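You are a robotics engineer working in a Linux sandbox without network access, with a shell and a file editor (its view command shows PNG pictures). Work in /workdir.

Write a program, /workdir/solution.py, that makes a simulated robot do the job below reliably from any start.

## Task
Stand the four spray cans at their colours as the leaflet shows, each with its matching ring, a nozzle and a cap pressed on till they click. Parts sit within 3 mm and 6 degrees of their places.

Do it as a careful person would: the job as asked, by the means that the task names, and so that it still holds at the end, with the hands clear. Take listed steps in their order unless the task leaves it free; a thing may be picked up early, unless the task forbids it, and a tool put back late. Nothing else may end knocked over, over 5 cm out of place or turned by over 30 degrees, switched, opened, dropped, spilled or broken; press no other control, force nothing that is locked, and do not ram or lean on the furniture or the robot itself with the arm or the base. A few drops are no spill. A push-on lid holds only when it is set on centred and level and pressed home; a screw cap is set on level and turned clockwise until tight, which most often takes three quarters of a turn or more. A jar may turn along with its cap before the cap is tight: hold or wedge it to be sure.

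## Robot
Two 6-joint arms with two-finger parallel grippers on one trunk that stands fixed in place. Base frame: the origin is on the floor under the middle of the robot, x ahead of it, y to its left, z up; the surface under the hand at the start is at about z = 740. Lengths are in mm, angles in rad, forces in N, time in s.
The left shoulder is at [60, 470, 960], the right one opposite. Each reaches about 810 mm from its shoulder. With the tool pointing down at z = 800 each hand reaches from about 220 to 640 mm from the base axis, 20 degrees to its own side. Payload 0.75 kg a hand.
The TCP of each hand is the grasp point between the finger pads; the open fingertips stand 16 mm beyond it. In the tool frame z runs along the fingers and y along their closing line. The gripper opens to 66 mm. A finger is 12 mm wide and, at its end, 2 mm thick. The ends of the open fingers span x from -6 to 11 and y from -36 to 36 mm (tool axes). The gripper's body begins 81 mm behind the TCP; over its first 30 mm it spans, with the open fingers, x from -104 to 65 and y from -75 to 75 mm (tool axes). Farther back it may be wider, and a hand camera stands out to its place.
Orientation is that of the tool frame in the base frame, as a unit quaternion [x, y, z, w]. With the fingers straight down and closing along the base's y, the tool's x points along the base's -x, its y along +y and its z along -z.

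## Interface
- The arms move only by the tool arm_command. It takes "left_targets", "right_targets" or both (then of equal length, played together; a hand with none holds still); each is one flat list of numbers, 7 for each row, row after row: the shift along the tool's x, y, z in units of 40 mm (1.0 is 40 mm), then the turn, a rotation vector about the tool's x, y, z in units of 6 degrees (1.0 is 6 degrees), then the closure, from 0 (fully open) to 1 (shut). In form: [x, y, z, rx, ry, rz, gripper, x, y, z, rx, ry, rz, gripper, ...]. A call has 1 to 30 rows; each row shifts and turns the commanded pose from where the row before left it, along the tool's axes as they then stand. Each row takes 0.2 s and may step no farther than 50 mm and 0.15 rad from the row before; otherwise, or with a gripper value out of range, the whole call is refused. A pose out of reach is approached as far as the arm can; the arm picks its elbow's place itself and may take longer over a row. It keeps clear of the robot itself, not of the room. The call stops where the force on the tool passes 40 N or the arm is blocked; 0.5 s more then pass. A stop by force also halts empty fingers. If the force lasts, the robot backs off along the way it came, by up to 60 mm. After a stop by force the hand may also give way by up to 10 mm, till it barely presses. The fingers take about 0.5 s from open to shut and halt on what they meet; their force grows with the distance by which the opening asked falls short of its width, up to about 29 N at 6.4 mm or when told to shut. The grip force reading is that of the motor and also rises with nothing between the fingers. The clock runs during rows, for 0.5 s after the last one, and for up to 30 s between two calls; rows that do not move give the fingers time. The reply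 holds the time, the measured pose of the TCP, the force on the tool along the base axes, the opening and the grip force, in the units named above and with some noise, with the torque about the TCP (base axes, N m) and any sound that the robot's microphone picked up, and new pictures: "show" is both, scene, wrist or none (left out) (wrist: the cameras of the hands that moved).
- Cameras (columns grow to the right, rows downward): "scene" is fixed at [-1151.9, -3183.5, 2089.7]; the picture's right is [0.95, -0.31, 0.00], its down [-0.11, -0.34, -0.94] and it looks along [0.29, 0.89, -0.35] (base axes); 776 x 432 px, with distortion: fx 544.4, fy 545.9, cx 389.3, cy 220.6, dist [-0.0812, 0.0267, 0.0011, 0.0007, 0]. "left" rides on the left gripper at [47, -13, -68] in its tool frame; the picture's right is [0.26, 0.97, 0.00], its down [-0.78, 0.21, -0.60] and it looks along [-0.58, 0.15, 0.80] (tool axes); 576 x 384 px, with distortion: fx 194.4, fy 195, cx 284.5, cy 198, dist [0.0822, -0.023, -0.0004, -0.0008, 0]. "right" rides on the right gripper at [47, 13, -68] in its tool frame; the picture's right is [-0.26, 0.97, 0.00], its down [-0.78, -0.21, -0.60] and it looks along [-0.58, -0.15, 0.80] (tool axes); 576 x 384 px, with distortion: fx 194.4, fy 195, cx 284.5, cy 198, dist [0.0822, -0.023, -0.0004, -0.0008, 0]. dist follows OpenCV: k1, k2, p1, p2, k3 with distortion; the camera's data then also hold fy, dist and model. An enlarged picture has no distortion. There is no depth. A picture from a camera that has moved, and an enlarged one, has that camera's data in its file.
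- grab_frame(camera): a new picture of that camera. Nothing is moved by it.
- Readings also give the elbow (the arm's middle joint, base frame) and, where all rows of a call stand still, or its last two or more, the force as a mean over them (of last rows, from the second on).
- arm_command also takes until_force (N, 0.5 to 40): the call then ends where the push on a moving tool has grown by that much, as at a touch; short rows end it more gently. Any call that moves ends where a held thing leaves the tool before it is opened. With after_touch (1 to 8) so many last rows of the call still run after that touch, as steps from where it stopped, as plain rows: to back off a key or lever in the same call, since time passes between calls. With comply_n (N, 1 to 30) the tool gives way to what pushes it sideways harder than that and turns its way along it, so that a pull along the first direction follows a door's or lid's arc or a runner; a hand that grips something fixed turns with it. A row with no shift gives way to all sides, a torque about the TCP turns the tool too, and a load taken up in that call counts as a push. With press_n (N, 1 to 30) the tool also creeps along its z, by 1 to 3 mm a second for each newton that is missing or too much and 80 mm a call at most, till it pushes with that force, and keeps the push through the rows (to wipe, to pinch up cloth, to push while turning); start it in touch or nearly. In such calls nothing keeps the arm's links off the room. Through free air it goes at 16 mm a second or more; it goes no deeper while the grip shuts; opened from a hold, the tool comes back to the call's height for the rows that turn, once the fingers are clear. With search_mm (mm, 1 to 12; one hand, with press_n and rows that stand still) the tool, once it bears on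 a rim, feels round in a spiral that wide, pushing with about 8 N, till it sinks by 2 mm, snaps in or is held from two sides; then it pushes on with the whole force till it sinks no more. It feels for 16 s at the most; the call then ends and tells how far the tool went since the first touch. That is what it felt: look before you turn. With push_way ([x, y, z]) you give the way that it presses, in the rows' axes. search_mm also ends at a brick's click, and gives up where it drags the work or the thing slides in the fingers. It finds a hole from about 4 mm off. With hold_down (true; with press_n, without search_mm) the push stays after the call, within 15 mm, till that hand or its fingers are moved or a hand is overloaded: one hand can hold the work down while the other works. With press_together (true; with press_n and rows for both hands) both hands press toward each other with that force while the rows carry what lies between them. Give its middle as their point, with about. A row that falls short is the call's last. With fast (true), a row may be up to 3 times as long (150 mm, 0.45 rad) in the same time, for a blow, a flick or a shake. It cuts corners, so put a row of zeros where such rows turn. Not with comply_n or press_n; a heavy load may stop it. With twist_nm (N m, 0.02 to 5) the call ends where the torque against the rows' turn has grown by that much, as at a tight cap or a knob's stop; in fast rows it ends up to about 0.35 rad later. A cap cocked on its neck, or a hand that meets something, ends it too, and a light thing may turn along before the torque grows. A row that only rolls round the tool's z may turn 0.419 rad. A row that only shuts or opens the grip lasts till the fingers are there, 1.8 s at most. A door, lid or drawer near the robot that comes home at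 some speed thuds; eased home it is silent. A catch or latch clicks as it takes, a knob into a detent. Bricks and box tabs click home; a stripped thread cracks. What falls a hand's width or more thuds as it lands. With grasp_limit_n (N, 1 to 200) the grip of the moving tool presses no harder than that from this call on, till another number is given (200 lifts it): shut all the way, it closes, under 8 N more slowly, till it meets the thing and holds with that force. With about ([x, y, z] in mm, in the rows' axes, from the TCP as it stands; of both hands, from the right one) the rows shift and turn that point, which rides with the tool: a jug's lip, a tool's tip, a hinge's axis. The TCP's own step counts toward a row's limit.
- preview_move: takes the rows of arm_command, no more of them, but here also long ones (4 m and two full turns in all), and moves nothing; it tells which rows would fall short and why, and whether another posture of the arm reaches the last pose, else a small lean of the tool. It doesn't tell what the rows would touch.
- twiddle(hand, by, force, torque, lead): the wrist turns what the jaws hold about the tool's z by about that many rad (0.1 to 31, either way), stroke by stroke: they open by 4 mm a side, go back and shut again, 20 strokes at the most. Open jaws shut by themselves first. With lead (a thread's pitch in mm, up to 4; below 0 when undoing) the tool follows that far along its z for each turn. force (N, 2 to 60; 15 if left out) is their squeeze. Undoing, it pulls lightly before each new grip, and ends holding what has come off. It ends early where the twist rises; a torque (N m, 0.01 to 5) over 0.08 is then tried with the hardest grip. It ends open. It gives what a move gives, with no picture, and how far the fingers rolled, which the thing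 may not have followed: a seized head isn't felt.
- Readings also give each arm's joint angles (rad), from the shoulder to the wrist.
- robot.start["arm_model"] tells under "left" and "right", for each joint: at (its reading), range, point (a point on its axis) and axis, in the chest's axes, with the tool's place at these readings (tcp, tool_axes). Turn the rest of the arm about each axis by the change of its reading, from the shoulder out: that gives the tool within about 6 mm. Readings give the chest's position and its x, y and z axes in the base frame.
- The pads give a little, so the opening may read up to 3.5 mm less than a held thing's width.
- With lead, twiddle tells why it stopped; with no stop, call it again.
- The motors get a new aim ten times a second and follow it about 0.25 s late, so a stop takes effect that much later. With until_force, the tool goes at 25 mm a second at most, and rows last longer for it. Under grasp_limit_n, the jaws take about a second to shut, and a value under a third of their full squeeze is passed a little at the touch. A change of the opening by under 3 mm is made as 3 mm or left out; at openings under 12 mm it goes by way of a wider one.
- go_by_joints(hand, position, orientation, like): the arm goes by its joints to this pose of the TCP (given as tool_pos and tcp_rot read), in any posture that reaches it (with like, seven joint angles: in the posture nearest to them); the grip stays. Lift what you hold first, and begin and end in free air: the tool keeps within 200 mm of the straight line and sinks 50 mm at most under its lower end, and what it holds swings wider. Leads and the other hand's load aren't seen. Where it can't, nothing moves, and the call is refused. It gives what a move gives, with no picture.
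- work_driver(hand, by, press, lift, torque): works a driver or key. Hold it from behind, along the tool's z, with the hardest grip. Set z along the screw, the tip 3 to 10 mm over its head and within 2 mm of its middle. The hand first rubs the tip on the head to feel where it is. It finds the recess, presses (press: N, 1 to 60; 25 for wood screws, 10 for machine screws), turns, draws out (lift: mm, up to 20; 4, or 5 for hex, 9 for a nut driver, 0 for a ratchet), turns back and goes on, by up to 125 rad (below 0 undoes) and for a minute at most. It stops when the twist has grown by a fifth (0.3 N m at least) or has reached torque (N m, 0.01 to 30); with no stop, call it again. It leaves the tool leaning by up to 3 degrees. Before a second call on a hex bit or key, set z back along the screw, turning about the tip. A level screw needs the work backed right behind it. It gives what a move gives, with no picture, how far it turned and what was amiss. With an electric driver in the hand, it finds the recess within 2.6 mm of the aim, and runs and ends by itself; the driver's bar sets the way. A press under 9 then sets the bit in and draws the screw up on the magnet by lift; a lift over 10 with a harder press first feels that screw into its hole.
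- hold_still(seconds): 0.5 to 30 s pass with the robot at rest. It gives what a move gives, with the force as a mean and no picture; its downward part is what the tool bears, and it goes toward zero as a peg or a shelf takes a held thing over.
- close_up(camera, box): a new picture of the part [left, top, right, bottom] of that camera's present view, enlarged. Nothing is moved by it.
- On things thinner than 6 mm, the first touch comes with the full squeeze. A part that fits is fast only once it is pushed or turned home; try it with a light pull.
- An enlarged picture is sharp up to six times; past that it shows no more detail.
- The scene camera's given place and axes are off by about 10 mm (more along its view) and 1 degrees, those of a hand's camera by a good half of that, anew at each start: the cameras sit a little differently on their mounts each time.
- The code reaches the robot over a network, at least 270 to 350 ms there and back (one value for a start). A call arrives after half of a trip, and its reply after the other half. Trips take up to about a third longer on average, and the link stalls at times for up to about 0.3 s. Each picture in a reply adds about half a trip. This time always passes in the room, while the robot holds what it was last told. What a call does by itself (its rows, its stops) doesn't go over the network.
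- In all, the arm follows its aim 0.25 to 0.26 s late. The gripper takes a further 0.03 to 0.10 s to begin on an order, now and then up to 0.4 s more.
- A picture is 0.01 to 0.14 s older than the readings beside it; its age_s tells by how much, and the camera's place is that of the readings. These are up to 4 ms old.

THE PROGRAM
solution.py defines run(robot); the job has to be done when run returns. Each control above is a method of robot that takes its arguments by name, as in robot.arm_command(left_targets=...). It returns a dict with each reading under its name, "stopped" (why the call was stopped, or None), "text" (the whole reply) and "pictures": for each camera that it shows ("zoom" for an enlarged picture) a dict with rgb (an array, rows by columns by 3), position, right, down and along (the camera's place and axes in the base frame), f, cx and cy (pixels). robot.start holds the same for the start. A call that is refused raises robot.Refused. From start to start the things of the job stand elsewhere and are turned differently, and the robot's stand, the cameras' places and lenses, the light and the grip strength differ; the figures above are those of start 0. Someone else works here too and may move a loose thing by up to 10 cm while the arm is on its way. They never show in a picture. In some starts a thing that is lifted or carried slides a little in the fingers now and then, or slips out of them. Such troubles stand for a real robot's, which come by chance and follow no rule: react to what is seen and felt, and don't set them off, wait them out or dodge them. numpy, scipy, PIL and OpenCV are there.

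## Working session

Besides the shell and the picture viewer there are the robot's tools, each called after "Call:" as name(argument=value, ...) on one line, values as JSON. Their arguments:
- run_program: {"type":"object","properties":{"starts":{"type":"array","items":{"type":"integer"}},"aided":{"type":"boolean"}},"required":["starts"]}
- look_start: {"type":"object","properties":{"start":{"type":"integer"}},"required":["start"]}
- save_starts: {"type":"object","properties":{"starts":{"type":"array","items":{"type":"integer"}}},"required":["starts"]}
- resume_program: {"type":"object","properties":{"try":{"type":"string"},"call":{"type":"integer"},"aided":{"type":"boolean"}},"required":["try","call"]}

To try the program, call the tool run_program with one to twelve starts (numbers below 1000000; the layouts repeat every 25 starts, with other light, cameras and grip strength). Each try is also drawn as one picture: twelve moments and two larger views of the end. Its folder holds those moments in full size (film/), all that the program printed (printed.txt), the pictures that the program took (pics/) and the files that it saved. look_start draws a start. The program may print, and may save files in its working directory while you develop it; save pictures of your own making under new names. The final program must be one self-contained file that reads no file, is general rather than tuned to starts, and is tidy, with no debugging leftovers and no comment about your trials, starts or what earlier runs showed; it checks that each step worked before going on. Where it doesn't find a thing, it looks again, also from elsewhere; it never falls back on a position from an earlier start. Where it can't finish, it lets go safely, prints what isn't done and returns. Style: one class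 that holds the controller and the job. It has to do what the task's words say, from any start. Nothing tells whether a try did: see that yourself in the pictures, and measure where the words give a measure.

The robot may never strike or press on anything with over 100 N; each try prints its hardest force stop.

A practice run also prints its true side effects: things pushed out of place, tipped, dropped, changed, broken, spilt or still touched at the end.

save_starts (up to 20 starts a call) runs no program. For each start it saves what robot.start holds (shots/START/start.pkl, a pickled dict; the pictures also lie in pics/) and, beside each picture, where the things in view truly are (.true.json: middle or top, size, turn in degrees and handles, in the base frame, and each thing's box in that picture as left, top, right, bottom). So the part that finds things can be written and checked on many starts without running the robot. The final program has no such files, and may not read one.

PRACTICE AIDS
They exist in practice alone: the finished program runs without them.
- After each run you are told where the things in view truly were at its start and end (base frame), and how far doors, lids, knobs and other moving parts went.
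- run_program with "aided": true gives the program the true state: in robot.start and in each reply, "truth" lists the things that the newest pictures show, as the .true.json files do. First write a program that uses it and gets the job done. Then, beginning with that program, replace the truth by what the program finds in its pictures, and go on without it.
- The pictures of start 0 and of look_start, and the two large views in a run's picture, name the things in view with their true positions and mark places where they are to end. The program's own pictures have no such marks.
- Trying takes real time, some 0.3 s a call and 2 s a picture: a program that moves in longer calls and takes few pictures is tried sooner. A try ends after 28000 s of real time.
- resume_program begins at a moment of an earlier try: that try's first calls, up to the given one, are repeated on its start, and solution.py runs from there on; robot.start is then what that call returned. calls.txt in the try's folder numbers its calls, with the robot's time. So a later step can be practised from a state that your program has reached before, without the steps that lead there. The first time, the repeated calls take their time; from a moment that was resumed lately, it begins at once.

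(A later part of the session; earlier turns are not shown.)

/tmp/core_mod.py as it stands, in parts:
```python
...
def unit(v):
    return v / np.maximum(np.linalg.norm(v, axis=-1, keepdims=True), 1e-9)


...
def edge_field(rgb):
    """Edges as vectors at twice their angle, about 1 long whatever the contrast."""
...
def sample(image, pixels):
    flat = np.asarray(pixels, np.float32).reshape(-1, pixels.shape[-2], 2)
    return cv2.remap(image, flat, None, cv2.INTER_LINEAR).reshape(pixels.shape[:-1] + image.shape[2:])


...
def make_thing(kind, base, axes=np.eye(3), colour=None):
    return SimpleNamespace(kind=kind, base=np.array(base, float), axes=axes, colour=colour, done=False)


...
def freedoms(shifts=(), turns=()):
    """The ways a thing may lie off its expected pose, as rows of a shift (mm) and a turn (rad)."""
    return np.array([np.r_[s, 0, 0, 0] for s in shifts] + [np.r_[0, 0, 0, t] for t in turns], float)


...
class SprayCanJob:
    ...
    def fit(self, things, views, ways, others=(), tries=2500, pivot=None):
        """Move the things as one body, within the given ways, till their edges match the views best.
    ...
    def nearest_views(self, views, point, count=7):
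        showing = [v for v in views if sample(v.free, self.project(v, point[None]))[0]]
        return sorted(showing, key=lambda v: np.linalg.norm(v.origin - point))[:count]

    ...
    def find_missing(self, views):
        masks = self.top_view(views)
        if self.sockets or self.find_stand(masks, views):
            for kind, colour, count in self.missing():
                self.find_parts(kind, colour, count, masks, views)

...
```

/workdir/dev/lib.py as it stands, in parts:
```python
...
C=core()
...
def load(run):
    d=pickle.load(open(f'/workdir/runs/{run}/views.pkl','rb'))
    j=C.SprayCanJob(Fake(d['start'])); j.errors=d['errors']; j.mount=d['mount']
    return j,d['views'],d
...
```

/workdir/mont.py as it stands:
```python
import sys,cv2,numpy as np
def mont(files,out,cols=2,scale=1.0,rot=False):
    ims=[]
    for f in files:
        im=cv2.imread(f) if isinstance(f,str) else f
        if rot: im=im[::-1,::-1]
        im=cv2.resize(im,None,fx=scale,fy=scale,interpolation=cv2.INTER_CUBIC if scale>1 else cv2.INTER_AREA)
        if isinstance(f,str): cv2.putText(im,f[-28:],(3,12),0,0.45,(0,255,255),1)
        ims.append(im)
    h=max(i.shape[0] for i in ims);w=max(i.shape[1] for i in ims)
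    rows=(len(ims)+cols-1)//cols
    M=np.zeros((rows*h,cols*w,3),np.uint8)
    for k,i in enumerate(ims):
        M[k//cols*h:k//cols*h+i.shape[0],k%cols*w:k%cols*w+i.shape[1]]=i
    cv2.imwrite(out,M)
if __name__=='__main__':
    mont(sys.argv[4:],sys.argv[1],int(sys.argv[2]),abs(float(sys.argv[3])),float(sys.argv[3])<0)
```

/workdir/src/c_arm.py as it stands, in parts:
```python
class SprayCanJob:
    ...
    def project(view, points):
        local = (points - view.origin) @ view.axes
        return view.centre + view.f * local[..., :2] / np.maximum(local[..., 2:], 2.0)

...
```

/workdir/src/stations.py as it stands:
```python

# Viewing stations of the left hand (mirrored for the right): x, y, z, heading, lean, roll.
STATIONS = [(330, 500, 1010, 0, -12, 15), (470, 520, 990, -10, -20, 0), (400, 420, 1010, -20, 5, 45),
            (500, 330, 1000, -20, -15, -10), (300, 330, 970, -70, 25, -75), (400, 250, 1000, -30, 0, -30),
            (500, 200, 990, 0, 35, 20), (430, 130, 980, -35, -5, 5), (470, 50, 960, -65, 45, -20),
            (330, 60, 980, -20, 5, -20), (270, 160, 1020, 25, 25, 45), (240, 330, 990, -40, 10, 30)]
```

```bash
cd /workdir; grep -v "found?" runs/011_start0/log.txt | cut -c1-170; ls runs/011_start0/*.jpg | wc -l
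```

```text
calib 0.6050481205738152 2.655048131942749
left [ 1.09 -0.06  0.16 -2.12 -0.68  2.74] [ 2.97  2.84 -1.99] [-0.07  0.77  0.23]
right [-0.12  0.23 -0.23  1.01 -1.23 -1.89] [-0.86  2.43  2.07] [-0.43  0.33 -0.2 ]
missing []
PLAN can 0.47453569774479404 left 25 330 310 [360.    60.   744.96]
[81 t121] locate can 0.77 [-0.29  0.1   0.95] [0. 0. 1.] v24
[85 t132] at part [-0.39  0.49 -0.37] 
[86 t134] gripped 50.9 
[94 t144] held can 0.63 [-3.32  0.65  1.54] [-0.02  0.02  1.  ] v26
   truth can stand [550.0, -52.0, 764.0] tilt 0 yaw -89.0
   truth red spray can [425.0, 151.0, 813.0] tilt 0 yaw 81.0
   truth yellow spray can [531.0, 386.0, 805.0] tilt 0 yaw 2.0
   truth green spray can [355.0, 59.0, 825.0] tilt 0 yaw 70.0
   truth blue spray can [445.0, 259.0, 813.0] tilt 0 yaw -10.0
hover 98 t152.9 l [0.14 0.37 2.91] [ 0.15  0.02 -0.11] F [0.4, -1.3, -2.7] w 50.9 28.7
 d0 99 t154.8 l [0.2  0.61 1.73] [-0.08 -0.04 -0.28] F [-0.5, 0.8, -0.9] w 50.9 29.2
   truth can stand [550.0, -52.0, 764.0] tilt 0 yaw -89.0
   truth red spray can [425.0, 151.0, 813.0] tilt 0 yaw 81.0
   truth yellow spray can [531.0, 386.0, 805.0] tilt 0 yaw 2.0
   truth green spray can [354.0, 60.0, 814.0] tilt 1 yaw 69.0
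   truth blue spray can [445.0, 259.0, 813.0] tilt 0 yaw -10.0
[105 t164] locate can 0.74 [-2.48  2.4  -0.6 ] [0. 0. 1.] v28
   truth can stand [550.0, -52.0, 764.0] tilt 0 yaw -89.0
   truth red spray can [425.0, 151.0, 813.0] tilt 0 yaw 81.0
   truth yellow spray can [531.0, 386.0, 805.0] tilt 0 yaw 2.0
   truth green spray can [353.0, 62.0, 813.0] tilt 0 yaw 69.0
   truth blue spray can [445.0, 259.0, 813.0] tilt 0 yaw -10.0
rel [-207.52  152.74   -8.88]
PLAN can 1.0232779089814967 right 32 60 40 [565.35 -89.5  754.96]
[111 t173] locate socket 0.6 [-0.42  0.27  0.43] [0. 0. 1.] v29
[117 t180] locate can 0.67 [-0.81  0.76  0.52] [0. 0. 1.] v30
[122 t192] at part [-0.25  0.45  0.63] 
[123 t194] gripped 50.9 
[130 t203] held can 0.58 [-0.62 -0.09 -0.24] [ 0. -0.  1.] v32
   truth can stand [550.0, -52.0, 764.0] tilt 0 yaw -89.0
   truth red spray can [425.0, 151.0, 813.0] tilt 0 yaw 81.0
   truth yellow spray can [531.0, 386.0, 805.0] tilt 0 yaw 2.0
   truth green spray can [561.0, -92.0, 859.0] tilt 0 yaw 49.0
   truth blue spray can [445.0, 259.0, 813.0] tilt 0 yaw -10.0
   truth custom can board [480.0, -53.0, 744.0] tilt 0 yaw -89.0
   truth custom can leaflet [760.0, -24.0, 873.0] tilt 0 yaw -90.0
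hover 137 t217.5 r [-0.07  0.51 25.36] [-0.03  0.11 -0.07] F [-2.3, -0.5, -2.5] w 50.9 29.0
 d22 138 t219.4 r [ 0.76 -0.25 22.08] [ 0.01 -0.15  0.03] F [3.5, 2.3, -1.6] w 50.9 29.1
 d20 139 t221.2 r [-0.32 -0.77 19.27] [ 0.1   0.03 -0.08] F [0.8, 0.2, -2.2] w 50.9 29.3
 d18 140 t223.1 r [ 0.18 -0.38 18.07] [-0.01 -0.01 -0.11] F [0.6, 0.5, -2.3] w 50.9 28.6
 d16 141 t225.0 r [-0.31 -0.09 12.95] [-0.01  0.22  0.04] F [0.1, 0.7, -2.1] w 50.9 28.8
 d14 142 t226.9 r [ 0.08 -0.09 13.45] [-0.04 -0.02 -0.01] F [-2.4, -1.7, -2.9] w 50.9 29.4
 d12 143 t228.7 r [ 0.39 -0.01  9.75] [-0.07  0.05  0.03] F [2.7, 2.2, -2.8] w 50.9 28.8
 d10 144 t230.6 r [-0.9  -0.24  7.46] [-0.02 -0.01 -0.13] F [0.6, 0.8, -4.1] w 50.9 28.7
 d8 145 t232.5 r [-0.41 -0.02  8.55] [-0.01 -0.01 -0.13] F [-0.2, -1.0, -2.7] w 50.9 29.2
 d6 146 t234.4 r [-0.2   0.37  7.75] [-0.01 -0.01 -0.13] F [-1.8, -2.3, -2.3] w 50.9 29.2
 d4 147 t236.2 r [-0.28  0.14  4.05] [0.03 0.08 0.04] F [2.2, 2.1, -1.8] w 50.9 28.9
 d2 148 t238.1 r [ 0.05 -0.48  2.44] [-0.04  0.17  0.15] F [-4.6, -2.4, -2.8] w 50.9 29.0
 d0 149 t240.0 r [-0.75  0.1   1.36] [ 0.14 -0.    0.15] F [-4.2, -2.2, -3.1] w 50.9 28.8
 d-2 150 t241.9 r [ 0.62 -0.2   1.06] [ 0.23 -0.31 -0.22] F [2.1, 1.5, 4.0] w 50.9 28.9
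 d-4 151 t243.7 r [ 0.77 -0.25  1.18] [ 0.53 -0.37  0.09] F [-1.9, -0.6, 1.1] w 50.9 29.8
 d-6 152 t245.6 r [0.73 0.16 1.18] [ 0.44 -0.47 -0.33] F [3.9, 2.8, 4.5] w 50.9 29.3
 d-8 153 t247.8 r [1.14 0.86 1.29] [ 0.45 -0.62 -0.2 ] F [0.6, 0.2, 1.3] w 50.9 28.8
 d-10 154 t249.9 r [2.84 2.21 2.03] [ 0.85 -0.87 -0.01] F [-4.2, -2.6, 4.3] w 50.9 28.8
 d-12 155 t251.9 r [2.73 2.33 2.32] [ 0.75 -0.9  -0.03] F [-4.7, -3.8, -0.5] w 50.9 29.1
   truth can stand [550.0, -52.0, 764.0] tilt 0 yaw -89.0
   truth red spray can [425.0, 151.0, 813.0] tilt 0 yaw 81.0
   truth yellow spray can [531.0, 386.0, 805.0] tilt 0 yaw 2.0
   truth green spray can [563.0, -90.0, 825.0] tilt 3 yaw 49.0
   truth blue spray can [445.0, 259.0, 813.0] tilt 0 yaw -10.0
   truth custom can board [480.0, -53.0, 744.0] tilt 0 yaw -89.0
   truth custom can leaflet [760.0, -24.0, 873.0] tilt 0 yaw -90.0
[161 t262] locate can 0.63 [ 0.12 -0.04  0.79] [0. 0. 1.] v34
   truth can stand [550.0, -52.0, 764.0] tilt 0 yaw -89.0
   truth red spray can [425.0, 151.0, 813.0] tilt 0 yaw 81.0
   truth yellow spray can [531.0, 386.0, 805.0] tilt 0 yaw 2.0
   truth green spray can [560.0, -92.0, 823.0] tilt 0 yaw 49.0
   truth blue spray can [445.0, 259.0, 813.0] tilt 0 yaw -10.0
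   truth custom can board [480.0, -53.0, 744.0] tilt 0 yaw -89.0
   truth custom can leaflet [760.0, -24.0, 873.0] tilt 0 yaw -90.0
rel [ 0.12 -0.04  0.79]
PLAN ring 6.016750572533365 right 32 150 40 [565.05 -89.26 862.47]
[167 t270] locate ring 0.76 [-1.14 -0.61  0.95] [0. 0. 1.] v35
[171 t279] at part [-0.37 -0.1  -0.84] 
[172 t281] gripped 49.5 
[180 t292] held ring 0.57 [-2.21  0.03 -0.46] [-0.01 -0.01  1.  ] v37
   truth red colour ring [445.0, -95.0, 754.0] tilt 0 yaw -89.0
   truth yellow colour ring [443.0, 71.0, 754.0] tilt 0 yaw -89.0
   truth green colour ring [561.0, -90.0, 905.0] tilt 1 yaw -97.0
[180 t292] target 0.65 [-0.23 -0.07  0.05] v37
hover 187 t307.3 r [-0.19 -0.02 21.15] [ 0.09  0.18 -0.03] F [3.2, 3.1, 1.1] w 49.5 28.8
 d19 188 t309.2 r [-0.21  0.18 18.23] [-0.2  -0.07  0.01] F [-2.7, -1.9, -1.1] w 49.4 29.2
 d17 189 t311.0 r [-0.58 -0.04 16.53] [-0.01  0.38  0.09] F [-5.4, -3.9, -1.9] w 49.5 29.1
 d15 190 t312.9 r [ 0.52  0.25 13.32] [-0.18  0.2   0.01] F [-4.0, -2.2, -2.2] w 49.5 28.9
 d13 191 t314.8 r [ 0.23  0.32 12.34] [-0.02  0.14 -0.08] F [-2.0, -1.0, -1.0] w 49.5 28.7
 d11 192 t316.7 r [ 0.44  0.1  10.24] [0.1  0.03 0.07] F [-3.2, -2.5, -1.5] w 49.5 28.5
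 d9 193 t318.6 r [ 0.74 -0.41  9.84] [-0.03 -0.25 -0.01] F [-1.1, -1.4, -0.3] w 49.4 29.6
 d7 194 t320.4 r [-0.15 -0.31  3.21] [-0.19  0.2  -0.01] F [0.1, 0.8, -0.6] w 49.4 28.7
 d5 195 t322.3 r [0.77 0.94 3.66] [ 0.26 -0.03 -0.04] F [4.7, 3.5, 0.6] w 49.4 29.3
 d3 196 t324.2 r [0.78 0.83 3.46] [ 0.3  -0.13 -0.05] F [5.3, 4.2, 1.1] w 49.4 29.2
 d1 197 t326.0 r [-0.15  0.28  2.82] [-0.11 -0.04 -0.  ] F [-5.2, -3.2, -2.1] w 49.4 28.8
 d-1 198 t327.9 r [0.36 0.05 1.83] [ 0.06 -0.1  -0.09] F [-4.8, -3.4, -1.4] w 49.4 28.5
 d-3 199 t329.8 r [0.89 0.7  1.47] [ 0.38 -0.37 -0.05] F [-5.2, -4.7, -0.1] w 49.4 29.0
 d-5 200 t331.7 r [1.35 1.14 2.25] [ 0.29 -0.24 -0.29] F [-7.5, -6.1, -0.2] w 49.4 28.5
 d-7 201 t333.9 r [2.47 2.1  2.07] [ 0.34 -0.54  0.3 ] F [-0.1, -0.8, 1.5] w 49.4 28.8
 d-9 202 t335.9 r [2.69 2.62 1.43] [ 1.06 -1.14 -0.2 ] F [5.5, 3.8, 7.3] w 49.4 28.1
 d-11 203 t338.0 r [2.2  2.13 1.52] [ 0.93 -0.95  0.03] F [1.9, 2.1, 4.6] w 49.4 28.5
 d-13 204 t340.1 r [2.21 2.1  1.24] [ 1.19 -1.09 -0.28] F [-4.9, -2.9, 6.6] w 49.4 28.3
   truth red colour ring [445.0, -95.0, 754.0] tilt 0 yaw -89.0
   truth yellow colour ring [443.0, 71.0, 754.0] tilt 0 yaw -89.0
   truth green colour ring [562.0, -90.0, 871.0] tilt 1 yaw -97.0
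[210 t348] locate ring 0.75 [1.03 0.35 0.8 ] [0. 0. 1.] v39
   truth red colour ring [445.0, -95.0, 754.0] tilt 0 yaw -89.0
   truth yellow colour ring [443.0, 71.0, 754.0] tilt 0 yaw -89.0
   truth green colour ring [561.0, -92.0, 871.0] tilt 0 yaw -97.0
rel [  1.03   0.35 107.1 ]
PLAN nozzle 6.436607063831989 right 32 310 40 [564.82 -89.34 881.72]
[216 t357] locate nozzle 0.71 [0.42 0.62 0.68] [0. 0. 1.] v40
[219 t364] at part [ 0.36 -0.16  0.04] 
[220 t366] gripped 13.9 
[228 t377] held nozzle 0.94 [-1.92 -0.56 -0.06] [0.01 0.01 1.  ] v42
   truth white nozzle [367.0, -25.0, 755.0] tilt 0 yaw -89.0
   truth white nozzle [561.0, -92.0, 905.0] tilt 1 yaw 3.0
[228 t377] target 0.49 [ 0.95  0.68 -0.1 ] v42
hover 232 t385.9 r [-0.26 -0.09  8.49] [ 0.16 -0.07 -0.32] F [5.5, 5.1, 1.0] w 13.9 29.5
 d6 233 t388.0 r [-0.54  0.69  8.41] [ 0.16 -0.14  0.19] F [1.6, 0.3, 0.8] w 13.9 28.2
 d4 234 t390.1 r [-0.34 -0.23  5.9 ] [ 0.06 -0.41  0.  ] F [-2.9, -2.1, -0.1] w 13.9 29.3
 d2 235 t391.9 r [0.47 1.35 5.82] [ 0.43 -0.16  0.13] F [-1.7, -1.8, 0.6] w 13.9 28.4
 d-0 236 t393.8 r [0.37 0.34 3.51] [ 0.29 -0.44  0.04] F [-2.8, -2.0, 3.0] w 13.9 29.1
 d-2 237 t395.6 r [1.09 1.1  3.75] [ 0.63 -0.56 -0.14] F [1.9, 1.1, 3.2] w 13.9 29.2
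 d-4 238 t397.7 r [1.17 0.71 3.54] [ 0.37 -0.68  0.05] F [2.1, 0.8, 4.6] w 13.9 29.1
 d-6 239 t399.8 r [1.69 1.57 3.56] [ 0.82 -0.76 -0.1 ] F [-5.9, -5.9, 2.1] w 13.9 28.8
 d-8 240 t401.9 r [2.08 2.27 3.57] [ 0.9  -1.   -0.08] F [-4.6, -2.5, 5.4] w 13.9 29.4
 d-10 241 t403.9 r [2.98 2.64 3.39] [ 0.99 -1.36  0.01] F [0.4, -0.5, 5.8] w 13.9 28.3
   ! 242 arm_command ['heard: snap']
 d-12 242 t406.2 r [ 1.4   1.25 -0.34] [ 0.79 -1.03 -0.13] F [1.3, 0.0, 6.1] w 13.9 29.2
   truth white nozzle [367.0, -25.0, 755.0] tilt 0 yaw -89.0
   truth white nozzle [561.0, -91.0, 891.0] tilt 3 yaw 3.0
[248 t414] locate nozzle 0.53 [-1.11 -0.09  0.07] [0. 0. 1.] v44
   truth white nozzle [367.0, -25.0, 755.0] tilt 0 yaw -89.0
   truth white nozzle [561.0, -91.0, 891.0] tilt 1 yaw 3.0
rel [ -1.11  -0.09 125.57]
PLAN cap 3.0499093994292505 right 38 290 40 [565.77 -88.66 873.62]
[254 t423] locate cap 0.8 [ 0.72 -0.54  1.01] [0. 0. 1.] v45
[259 t434] at part [-0.49  0.15 -0.76] 
[260 t436] gripped 36.1 
[268 t448] held cap 0.49 [-2.59 -0.71 -1.02] [-0.01 -0.01  1.  ] v47
   truth black safety cap [560.0, -92.0, 930.0] tilt 2 yaw -160.0
   truth black safety cap [503.0, -465.0, 755.0] tilt 0 yaw 21.0
   truth black safety cap [636.0, -305.0, 763.0] tilt 0 yaw -48.0
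   truth black safety cap [536.0, -382.0, 763.0] tilt 0 yaw 48.0
[268 t448] target 0.36 [-0.77  0.33  0.49] v47
hover 272 t456.8 r [ 0.48  0.24 25.74] [ 0.17 -0.07 -0.14] F [3.2, 2.0, 0.3] w 35.5 27.5
 d23 273 t458.7 r [-0.11 -0.66 22.22] [-0.08 -0.13 -0.14] F [-2.1, -1.2, -1.1] w 35.5 27.6
 d21 274 t460.6 r [ 0.29 -0.27 22.42] [ 0.03 -0.12 -0.07] F [-2.9, -2.5, -0.5] w 35.5 27.5
 d19 275 t462.4 r [-0.07 -0.2  16.91] [-0.02  0.23  0.05] F [-0.4, 1.2, -0.5] w 35.5 27.4
 d17 276 t464.3 r [-0.16 -0.52 16.02] [0.16 0.03 0.09] F [-0.9, -0.3, -1.3] w 35.5 27.3
 d15 277 t466.2 r [ 0.51  0.2  15.7 ] [-0.1  -0.18 -0.02] F [-0.7, -0.1, 0.0] w 35.5 27.0
 d13 278 t468.1 r [ 0.22  0.77 12.11] [-0.01 -0.14  0.  ] F [-2.4, -2.6, -2.6] w 35.5 27.3
 d11 279 t469.9 r [ 0.22  0.87 12.21] [-0.01 -0.14  0.  ] F [-0.8, -0.2, -0.5] w 35.5 27.1
 d9 280 t471.8 r [0.46 0.23 8.2 ] [-0.02  0.08  0.15] F [-6.2, -4.6, -0.9] w 35.5 27.6
 d7 281 t473.8 r [1.15 0.71 8.82] [ 0.14 -0.36  0.13] F [1.9, 1.7, 0.5] w 35.5 26.9
 d5 282 t475.7 r [0.27 0.38 6.23] [ 0.27 -0.32  0.05] F [-2.7, -0.8, -0.2] w 35.5 27.7
 d3 283 t477.5 r [1.56 0.59 4.81] [ 0.   -0.42  0.19] F [5.0, 2.9, 1.2] w 35.5 27.6
 d1 284 t479.4 r [ 0.38 -0.24  1.21] [ 0.19 -0.19 -0.21] F [-2.6, -2.6, 1.0] w 35.5 26.9
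 d-1 285 t481.3 r [0.22 0.12 1.24] [ 0.36 -0.07  0.23] F [1.3, 1.8, -0.1] w 35.5 27.4
 d-3 286 t483.2 r [1.22 0.1  0.83] [ 0.49 -0.52 -0.03] F [1.2, 0.3, 1.7] w 35.5 26.7
 d-5 287 t485.1 r [1.48 0.63 1.32] [ 0.41 -0.5  -0.19] F [0.4, 0.6, 1.6] w 35.5 27.4
 d-7 288 t487.2 r [2.02 1.65 0.67] [ 0.83 -0.74 -0.11] F [0.3, -1.3, 4.8] w 35.5 27.4
 d-9 289 t489.2 r [2.02 1.16 0.76] [ 0.65 -0.69 -0.03] F [-3.5, -3.0, 2.2] w 35.5 26.9
 d-11 290 t491.4 r [2.22 1.74 0.68] [ 0.97 -0.92 -0.34] F [-2.0, -2.3, 4.4] w 35.5 26.4
 d-13 291 t493.5 r [3.35 2.28 0.61] [ 1.39 -1.05 -0.34] F [-3.1, -1.2, 6.0] w 35.5 27.2
   truth black safety cap [562.0, -89.0, 892.0] tilt 1 yaw -159.0
   truth black safety cap [503.0, -465.0, 755.0] tilt 0 yaw 21.0
   truth black safety cap [636.0, -305.0, 763.0] tilt 0 yaw -48.0
   truth black safety cap [536.0, -382.0, 763.0] tilt 0 yaw 48.0
[297 t502] locate cap 0.74 [0.97 0.03 0.15] [0. 0. 1.] v49
   truth black safety cap [561.0, -92.0, 892.0] tilt 0 yaw -160.0
   truth black safety cap [503.0, -465.0, 755.0] tilt 0 yaw 21.0
   truth black safety cap [636.0, -305.0, 763.0] tilt 0 yaw -48.0
   truth black safety cap [536.0, -382.0, 763.0] tilt 0 yaw 48.0
rel [  0.97   0.03 117.65]
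step 0.1 300 t508.6 r [  1.34   0.01 -11.28] [-0.63  0.79  0.06] F [7.0, 5.7, -0.2] w 54.4 0.0
step 0.1 301 t511.9 r [  1.24   0.11 -10.77] [-0.63  0.79  0.06] F [5.3, 4.7, -1.0] w 54.4 0.0
step 0.1 302 t515.2 r [  0.94  -0.09 -10.47] [-0.53  0.82  0.1 ] F [4.7, 4.5, -0.3] w 54.4 0.1
step 0.1 303 t518.4 r [ 0.64 -0.19 -9.77] [-0.53  0.82  0.1 ] F [3.8, 3.5, -1.1] w 54.4 0.1
step 0.1 304 t521.7 r [ 0.34 -0.18 -9.17] [-0.49  0.68  0.12] F [3.6, 2.7, -0.9] w 54.4 0.0
step 0.1 305 t525.0 r [ 0.83  0.31 -7.76] [-0.35  0.61  0.14] F [0.4, -0.6, -1.7] w 54.4 0.2
step 0.3 306 t528.3 r [ 0.63  0.31 -6.95] [-0.28  0.52  0.03] F [2.1, 2.2, -1.5] w 54.4 0.2
step 0.3 307 t531.5 r [ 0.73  0.11 -6.25] [-0.28  0.52  0.03] F [0.8, 1.0, -0.8] w 54.4 0.1
step 0.3 308 t534.8 r [ 0.63  0.4  -5.54] [-0.29  0.51  0.03] F [1.4, 1.2, -0.1] w 54.4 0.1
step 0.3 309 t538.1 r [ 0.22  0.22 -5.65] [-0.32  0.51  0.13] F [5.6, 4.5, 0.5] w 54.4 0.0
step 0.3 310 t541.3 r [ 0.02  0.02 -5.65] [-0.32  0.51  0.13] F [4.2, 4.0, 0.1] w 54.4 0.1
step 0.3 311 t544.6 r [-0.18 -0.18 -5.55] [-0.32  0.51  0.13] F [4.6, 4.6, 0.2] w 54.4 0.0
step 1 312 t547.9 r [-0.28 -0.28 -5.35] [-0.28  0.52  0.03] F [2.8, 2.8, -1.0] w 54.4 0.1
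step 1 313 t551.2 r [-0.48  0.12 -4.74] [-0.24  0.38  0.05] F [0.4, 1.2, -0.8] w 54.4 0.1
step 1 314 t554.5 r [-0.88  0.32 -4.04] [-0.14  0.41  0.09] F [2.0, 2.0, -1.3] w 54.4 0.0
step 1 315 t557.7 r [-0.89  0.32 -3.43] [-0.11  0.31  0.08] F [0.9, 0.7, -0.3] w 54.4 0.0
step 1 316 t561.0 r [-0.79  0.42 -2.73] [-0.11  0.31  0.08] F [0.5, 0.5, -0.2] w 54.4 0.0
step 1 317 t564.3 r [-0.59  0.61 -1.93] [0.03 0.24 0.1 ] F [-1.7, -0.9, -1.5] w 54.4 0.0
step 3 318 t567.5 r [-1.61  1.83 -1.23] [0.03 0.24 0.11] F [-2.3, -3.3, -2.0] w 54.4 0.0
step 3 319 t570.8 r [-0.5   1.02 -0.72] [0.02 0.24 0.11] F [1.5, 1.4, 0.0] w 54.4 0.1
step 3 320 t574.1 r [-1.32  2.03 -0.32] [0.02 0.24 0.11] F [0.6, -0.1, -0.5] w 54.4 0.1
step 3 321 t577.4 r [-0.51  1.32  0.09] [0.07 0.1  0.12] F [-0.5, -0.2, -0.2] w 54.4 0.1
step 3 322 t580.6 r [-1.42  2.23  0.58] [0.07 0.1  0.13] F [0.2, 0.1, -0.4] w 54.4 0.0
step 3 323 t583.9 r [-0.51  1.62  0.78] [ 0.09  0.15 -0.01] F [1.9, 1.7, 1.6] w 54.4 0.1
step 10 324 t587.2 r [-5.51  7.47  1.65] [ 0.24 -0.05  0.16] F [-2.0, -3.5, -1.1] w 54.4 0.0
step 10 325 t590.5 r [-0.82  1.52  0.69] [ 0.09  0.15 -0.01] F [4.9, 4.2, 1.0] w 54.4 0.0
step 10 326 t593.7 r [-6.83  8.7   1.83] [ 0.24 -0.04  0.16] F [-4.0, -4.1, -2.1] w 54.4 0.0
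step 10 327 t597.0 r [-1.33  2.03  0.97] [0.11 0.12 0.03] F [3.2, 4.6, 1.4] w 54.4 0.0
step 10 328 t600.2 r [-6.42  8.28  1.54] [ 0.24 -0.04  0.16] F [-1.7, -2.4, -0.9] w 54.4 0.0
step 10 329 t603.5 r [0.   0.81 1.39] [0.14 0.01 0.01] F [2.9, 1.3, 0.9] w 54.4 0.1
19
```

```bash
cd /workdir/runs/011_start0; python3 ../../mont.py /tmp/m.png 3 -1 fit_026_held.jpg fit_029_locate.jpg fit_032_held.jpg fit_035* fit_037_target.jpg fit_039* fit_040* fit_042_target.jpg fit_044* fit_045* fit_047_target.jpg fit_049*
```

```text
(no output)
```

View /tmp/m.png

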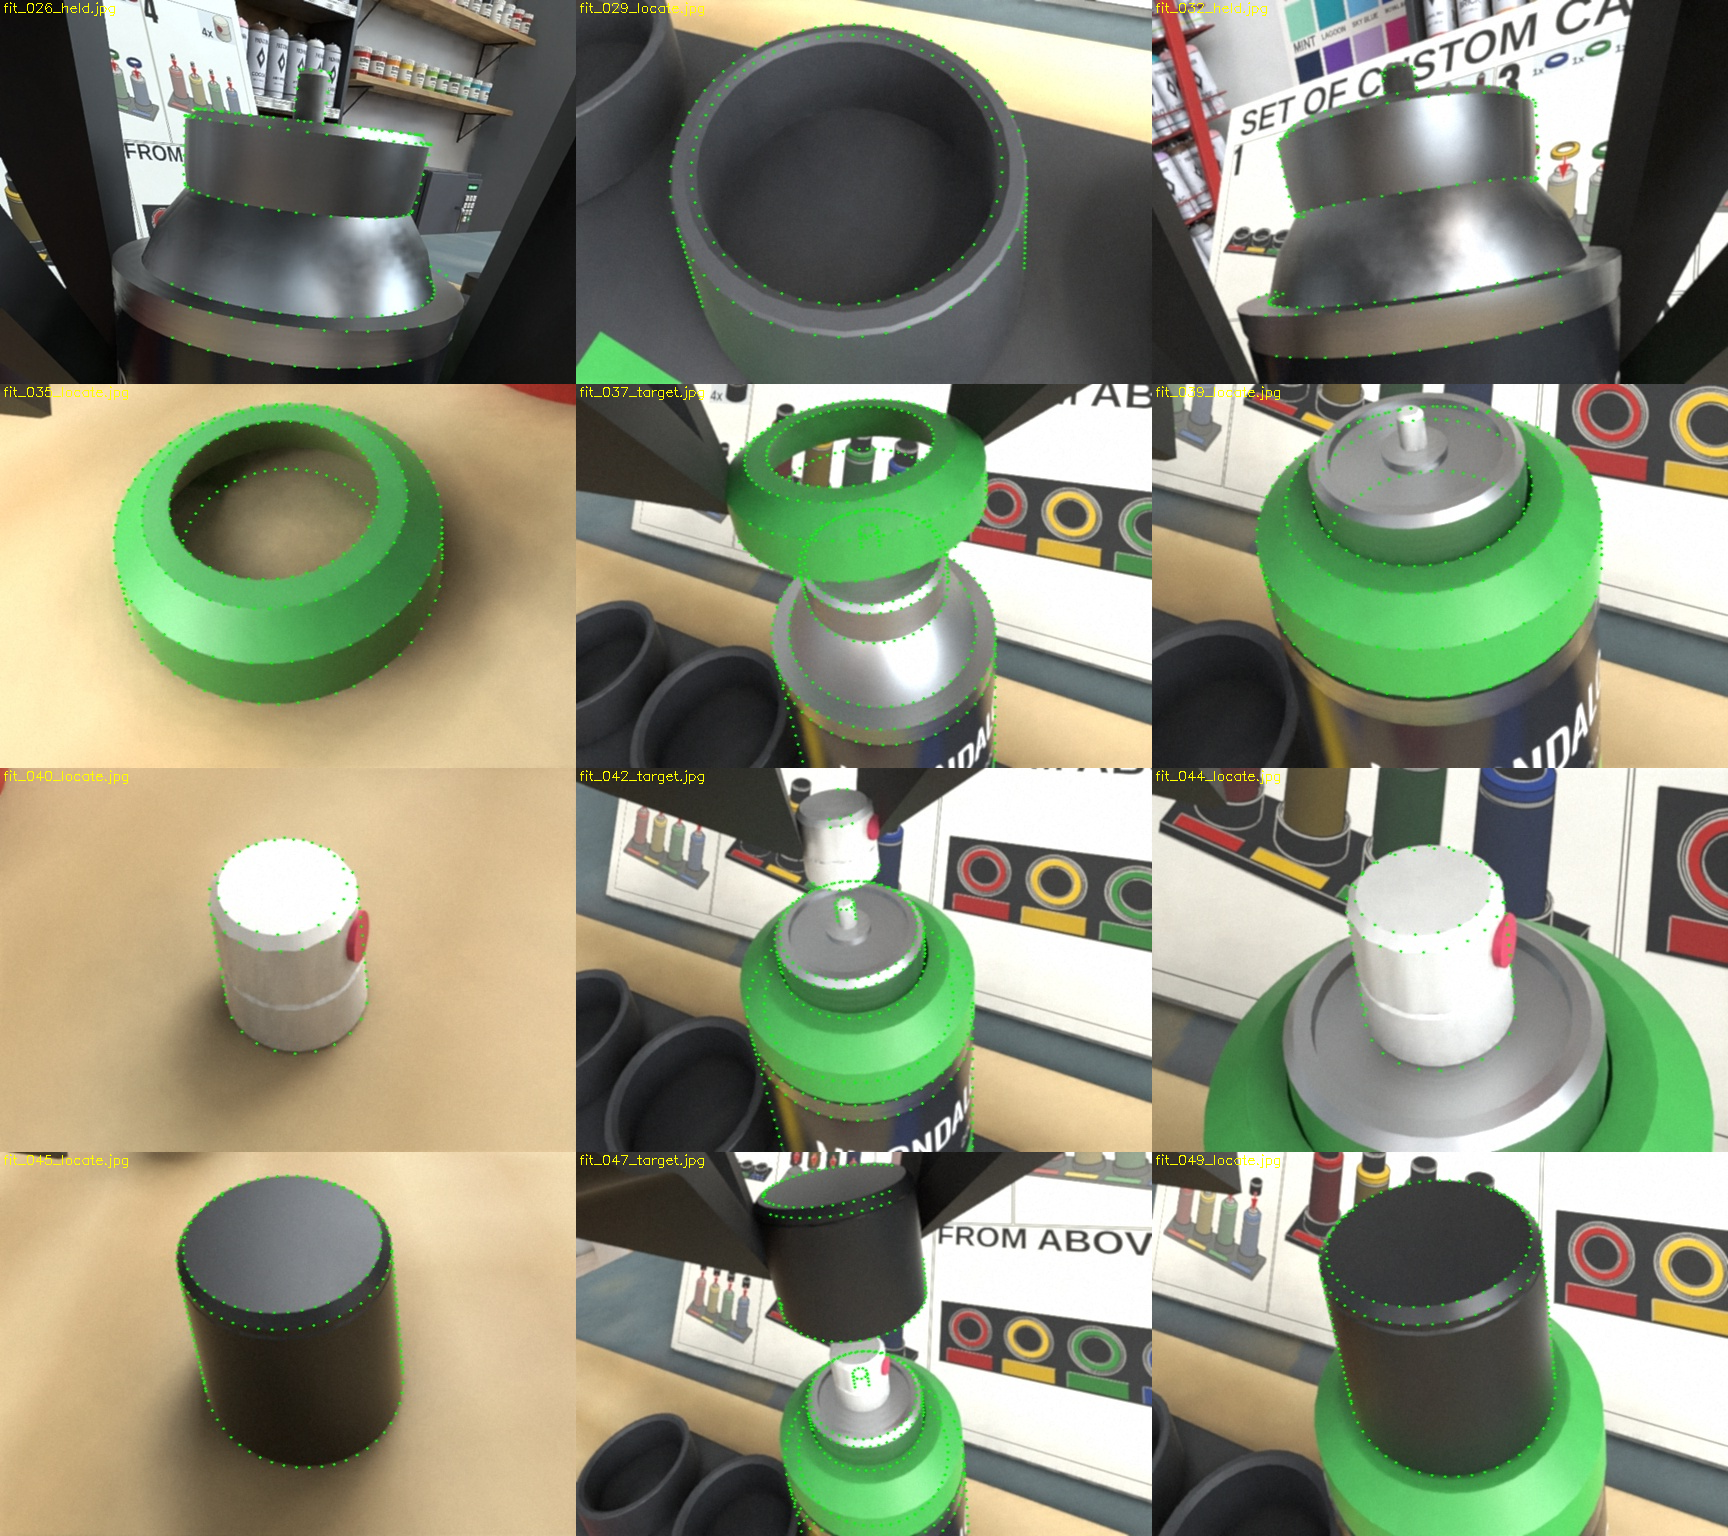

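```bash
cd /workdir/dev; cat > t6.py <<'E'
from lib import *
from scipy.ndimage import maximum_filter
j,V,d=load('011_start0')
def scan(views,th,rr,zz,n=10):
    Rr,H=np.meshgrid(np.arange(*rr),np.arange(*zz)); an=np.linspace(0,2*np.pi,90,endpoint=False); T=0
    for v in views:
        E=C.edge_field(v.rgb)*v.free[...,None]
        P=th.base+np.stack([Rr[...,None]*np.cos(an),Rr[...,None]*np.sin(an),H[...,None]+0*an],-1)
        u=j.project(v,P); t=C.unit(np.roll(u,-1,-2)-np.roll(u,1,-2)); A=np.stack([t[...,1]**2-t[...,0]**2,-2*t[...,0]*t[...,1]],-1)
        T=T+(C.sample(E,u)*A).sum(-1).mean(-1)/len(views)
    pk=np.argwhere((T==maximum_filter(T,5))&(T>.15*T.max()))
    print(np.array(sorted([(Rr[a,b],H[a,b],T[a,b]) for a,b in pk],key=lambda t:-t[2])[:n]).T)
s=C.make_thing('socket',[565,-89.3,755.4]); j.fit([s],[V[29]],C.freedoms(np.eye(3)*3)); print(s.base); scan([V[29]],s,(25,33,.05),(-3,25,.1))
r=C.make_thing('ring',[438.5,-179,746]); j.fit([r],[V[35]],C.freedoms(np.eye(3)*3)); scan([V[35]],r,(16.5,16.8,.1),(-3,13,.1))
j.find_missing(V[:24])
for c in j.things:
    if c.kind=='can': scan(j.nearest_views(V[:24],c.base+[0,0,40],10),c,(25.7,26,.1),(-3,100,.3),6)
n=C.make_thing('nozzle',V[41].things[0].base*0+[372,-82,747]); print(j.fit([n],[V[40]],C.freedoms(np.eye(3)*3)),n.base)
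an=np.radians(np.arange(0,360,3)); zz=np.arange(4,15,.25)
for R in (7.5,8.2):
  P=n.base+np.stack(np.broadcast_arrays(R*np.cos(an)[None],R*np.sin(an)[None],zz[:,None]),-1); c=C.sample(V[40].rgb,j.project(V[40],P)).astype(float); m=(c[...,0]+c[...,2])/2-c[...,1]
  front=((V[40].origin-P)[...,:2]*(P-n.base)[...,:2]).sum(-1)>0
  w=(m>30)&front; a,b=np.nonzero(w); print(m.max(),zz[a].min(),zz[a].max(),np.degrees(an[b]).min(),np.degrees(an[b]).max())
E
python3 t6.py; tail -3 ../runs/011_start0/calls.txt | cut -c1-200
```

```text
[564.92 -89.24 755.41]
327 597.0 s arm_command
328 600.2 s arm_command
329 603.5 s arm_commandTraceback (most recent call last):
  File "/workdir/dev/t6.py", line 13, in <module>
    s=C.make_thing('socket',[565,-89.3,755.4]); j.fit([s],[V[29]],C.freedoms(np.eye(3)*3)); print(s.base); scan([V[29]],s,(25,33,.05),(-3,25,.1))
                                                                                                           ~~~~^^^^^^^^^^^^^^^^^^^^^^^^^^^^^^^^^^
  File "/workdir/dev/t6.py", line 10, in scan
    T=T+(C.sample(E,u)*A).sum(-1).mean(-1)/len(views)
         ~~~~~~~~^^^^^
  File "/tmp/core_mod.py", line 107, in sample
    return cv2.remap(image, flat, None, cv2.INTER_LINEAR).reshape(pixels.shape[:-1] + image.shape[2:])
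           ~~~~~~~~~^^^^^^^^^^^^^^^^^^^^^^^^^^^^^^^^^^^^^
cv2.error: OpenCV(4.12.0) /io/opencv/modules/imgproc/src/imgwarp.cpp:1713: error: (-215:Assertion failed) dst.cols < SHRT_MAX && dst.rows < SHRT_MAX && src.cols < SHRT_MAX && src.rows < SHRT_MAX in function 'remap'
```

```bash
cd /workdir/dev; sed -i 's/(25,33,.05),(-3,25,.1)/(25,33,.1),(-3,25,.1)/' t6.py; python3 t6.py
```

```text
[564.92 -89.24 755.41]
[[26.6  31.   30.5  28.4  27.1  28.9  28.4  29.1  28.6  30.4 ]
 [20.6  22.   22.4  22.4  19.9  23.6  24.1  18.2  18.6  20.7 ]
 [ 0.91  0.87  0.74  0.72  0.63  0.51  0.5   0.46  0.45  0.4 ]]
[[16.6  16.6 ]
 [11.2   5.5 ]
 [ 0.95  0.23]]
[[25.7  25.7  25.7  25.7  26.   26.  ]
 [ 4.8  24.6  67.5  99.9  92.7  83.4 ]
 [ 0.33  0.29  0.29  0.28  0.21  0.2 ]]
[[26.   25.7  25.7  26.   25.7  25.7 ]
 [24.6  67.8   4.2  92.1  99.9  82.2 ]
 [ 0.46  0.38  0.31  0.24  0.21  0.18]]
[[25.7  25.7  25.7  26.   25.7  25.7 ]
 [67.5   5.7  92.1  27.   49.8  83.1 ]
 [ 0.4   0.33  0.24  0.23  0.17  0.17]]
[[25.7  26.   25.7  25.7  25.7  26.  ]
 [ 4.5  67.8  99.9  92.1  23.7  83.4 ]
 [ 0.29  0.27  0.25  0.22  0.21  0.17]]
0.7065355181694031 [373.17 -82.33 747.43]
73.5 5.5 12.75 165.0 201.00000000000003
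73.5 8.75 14.5 159.0 198.0
```

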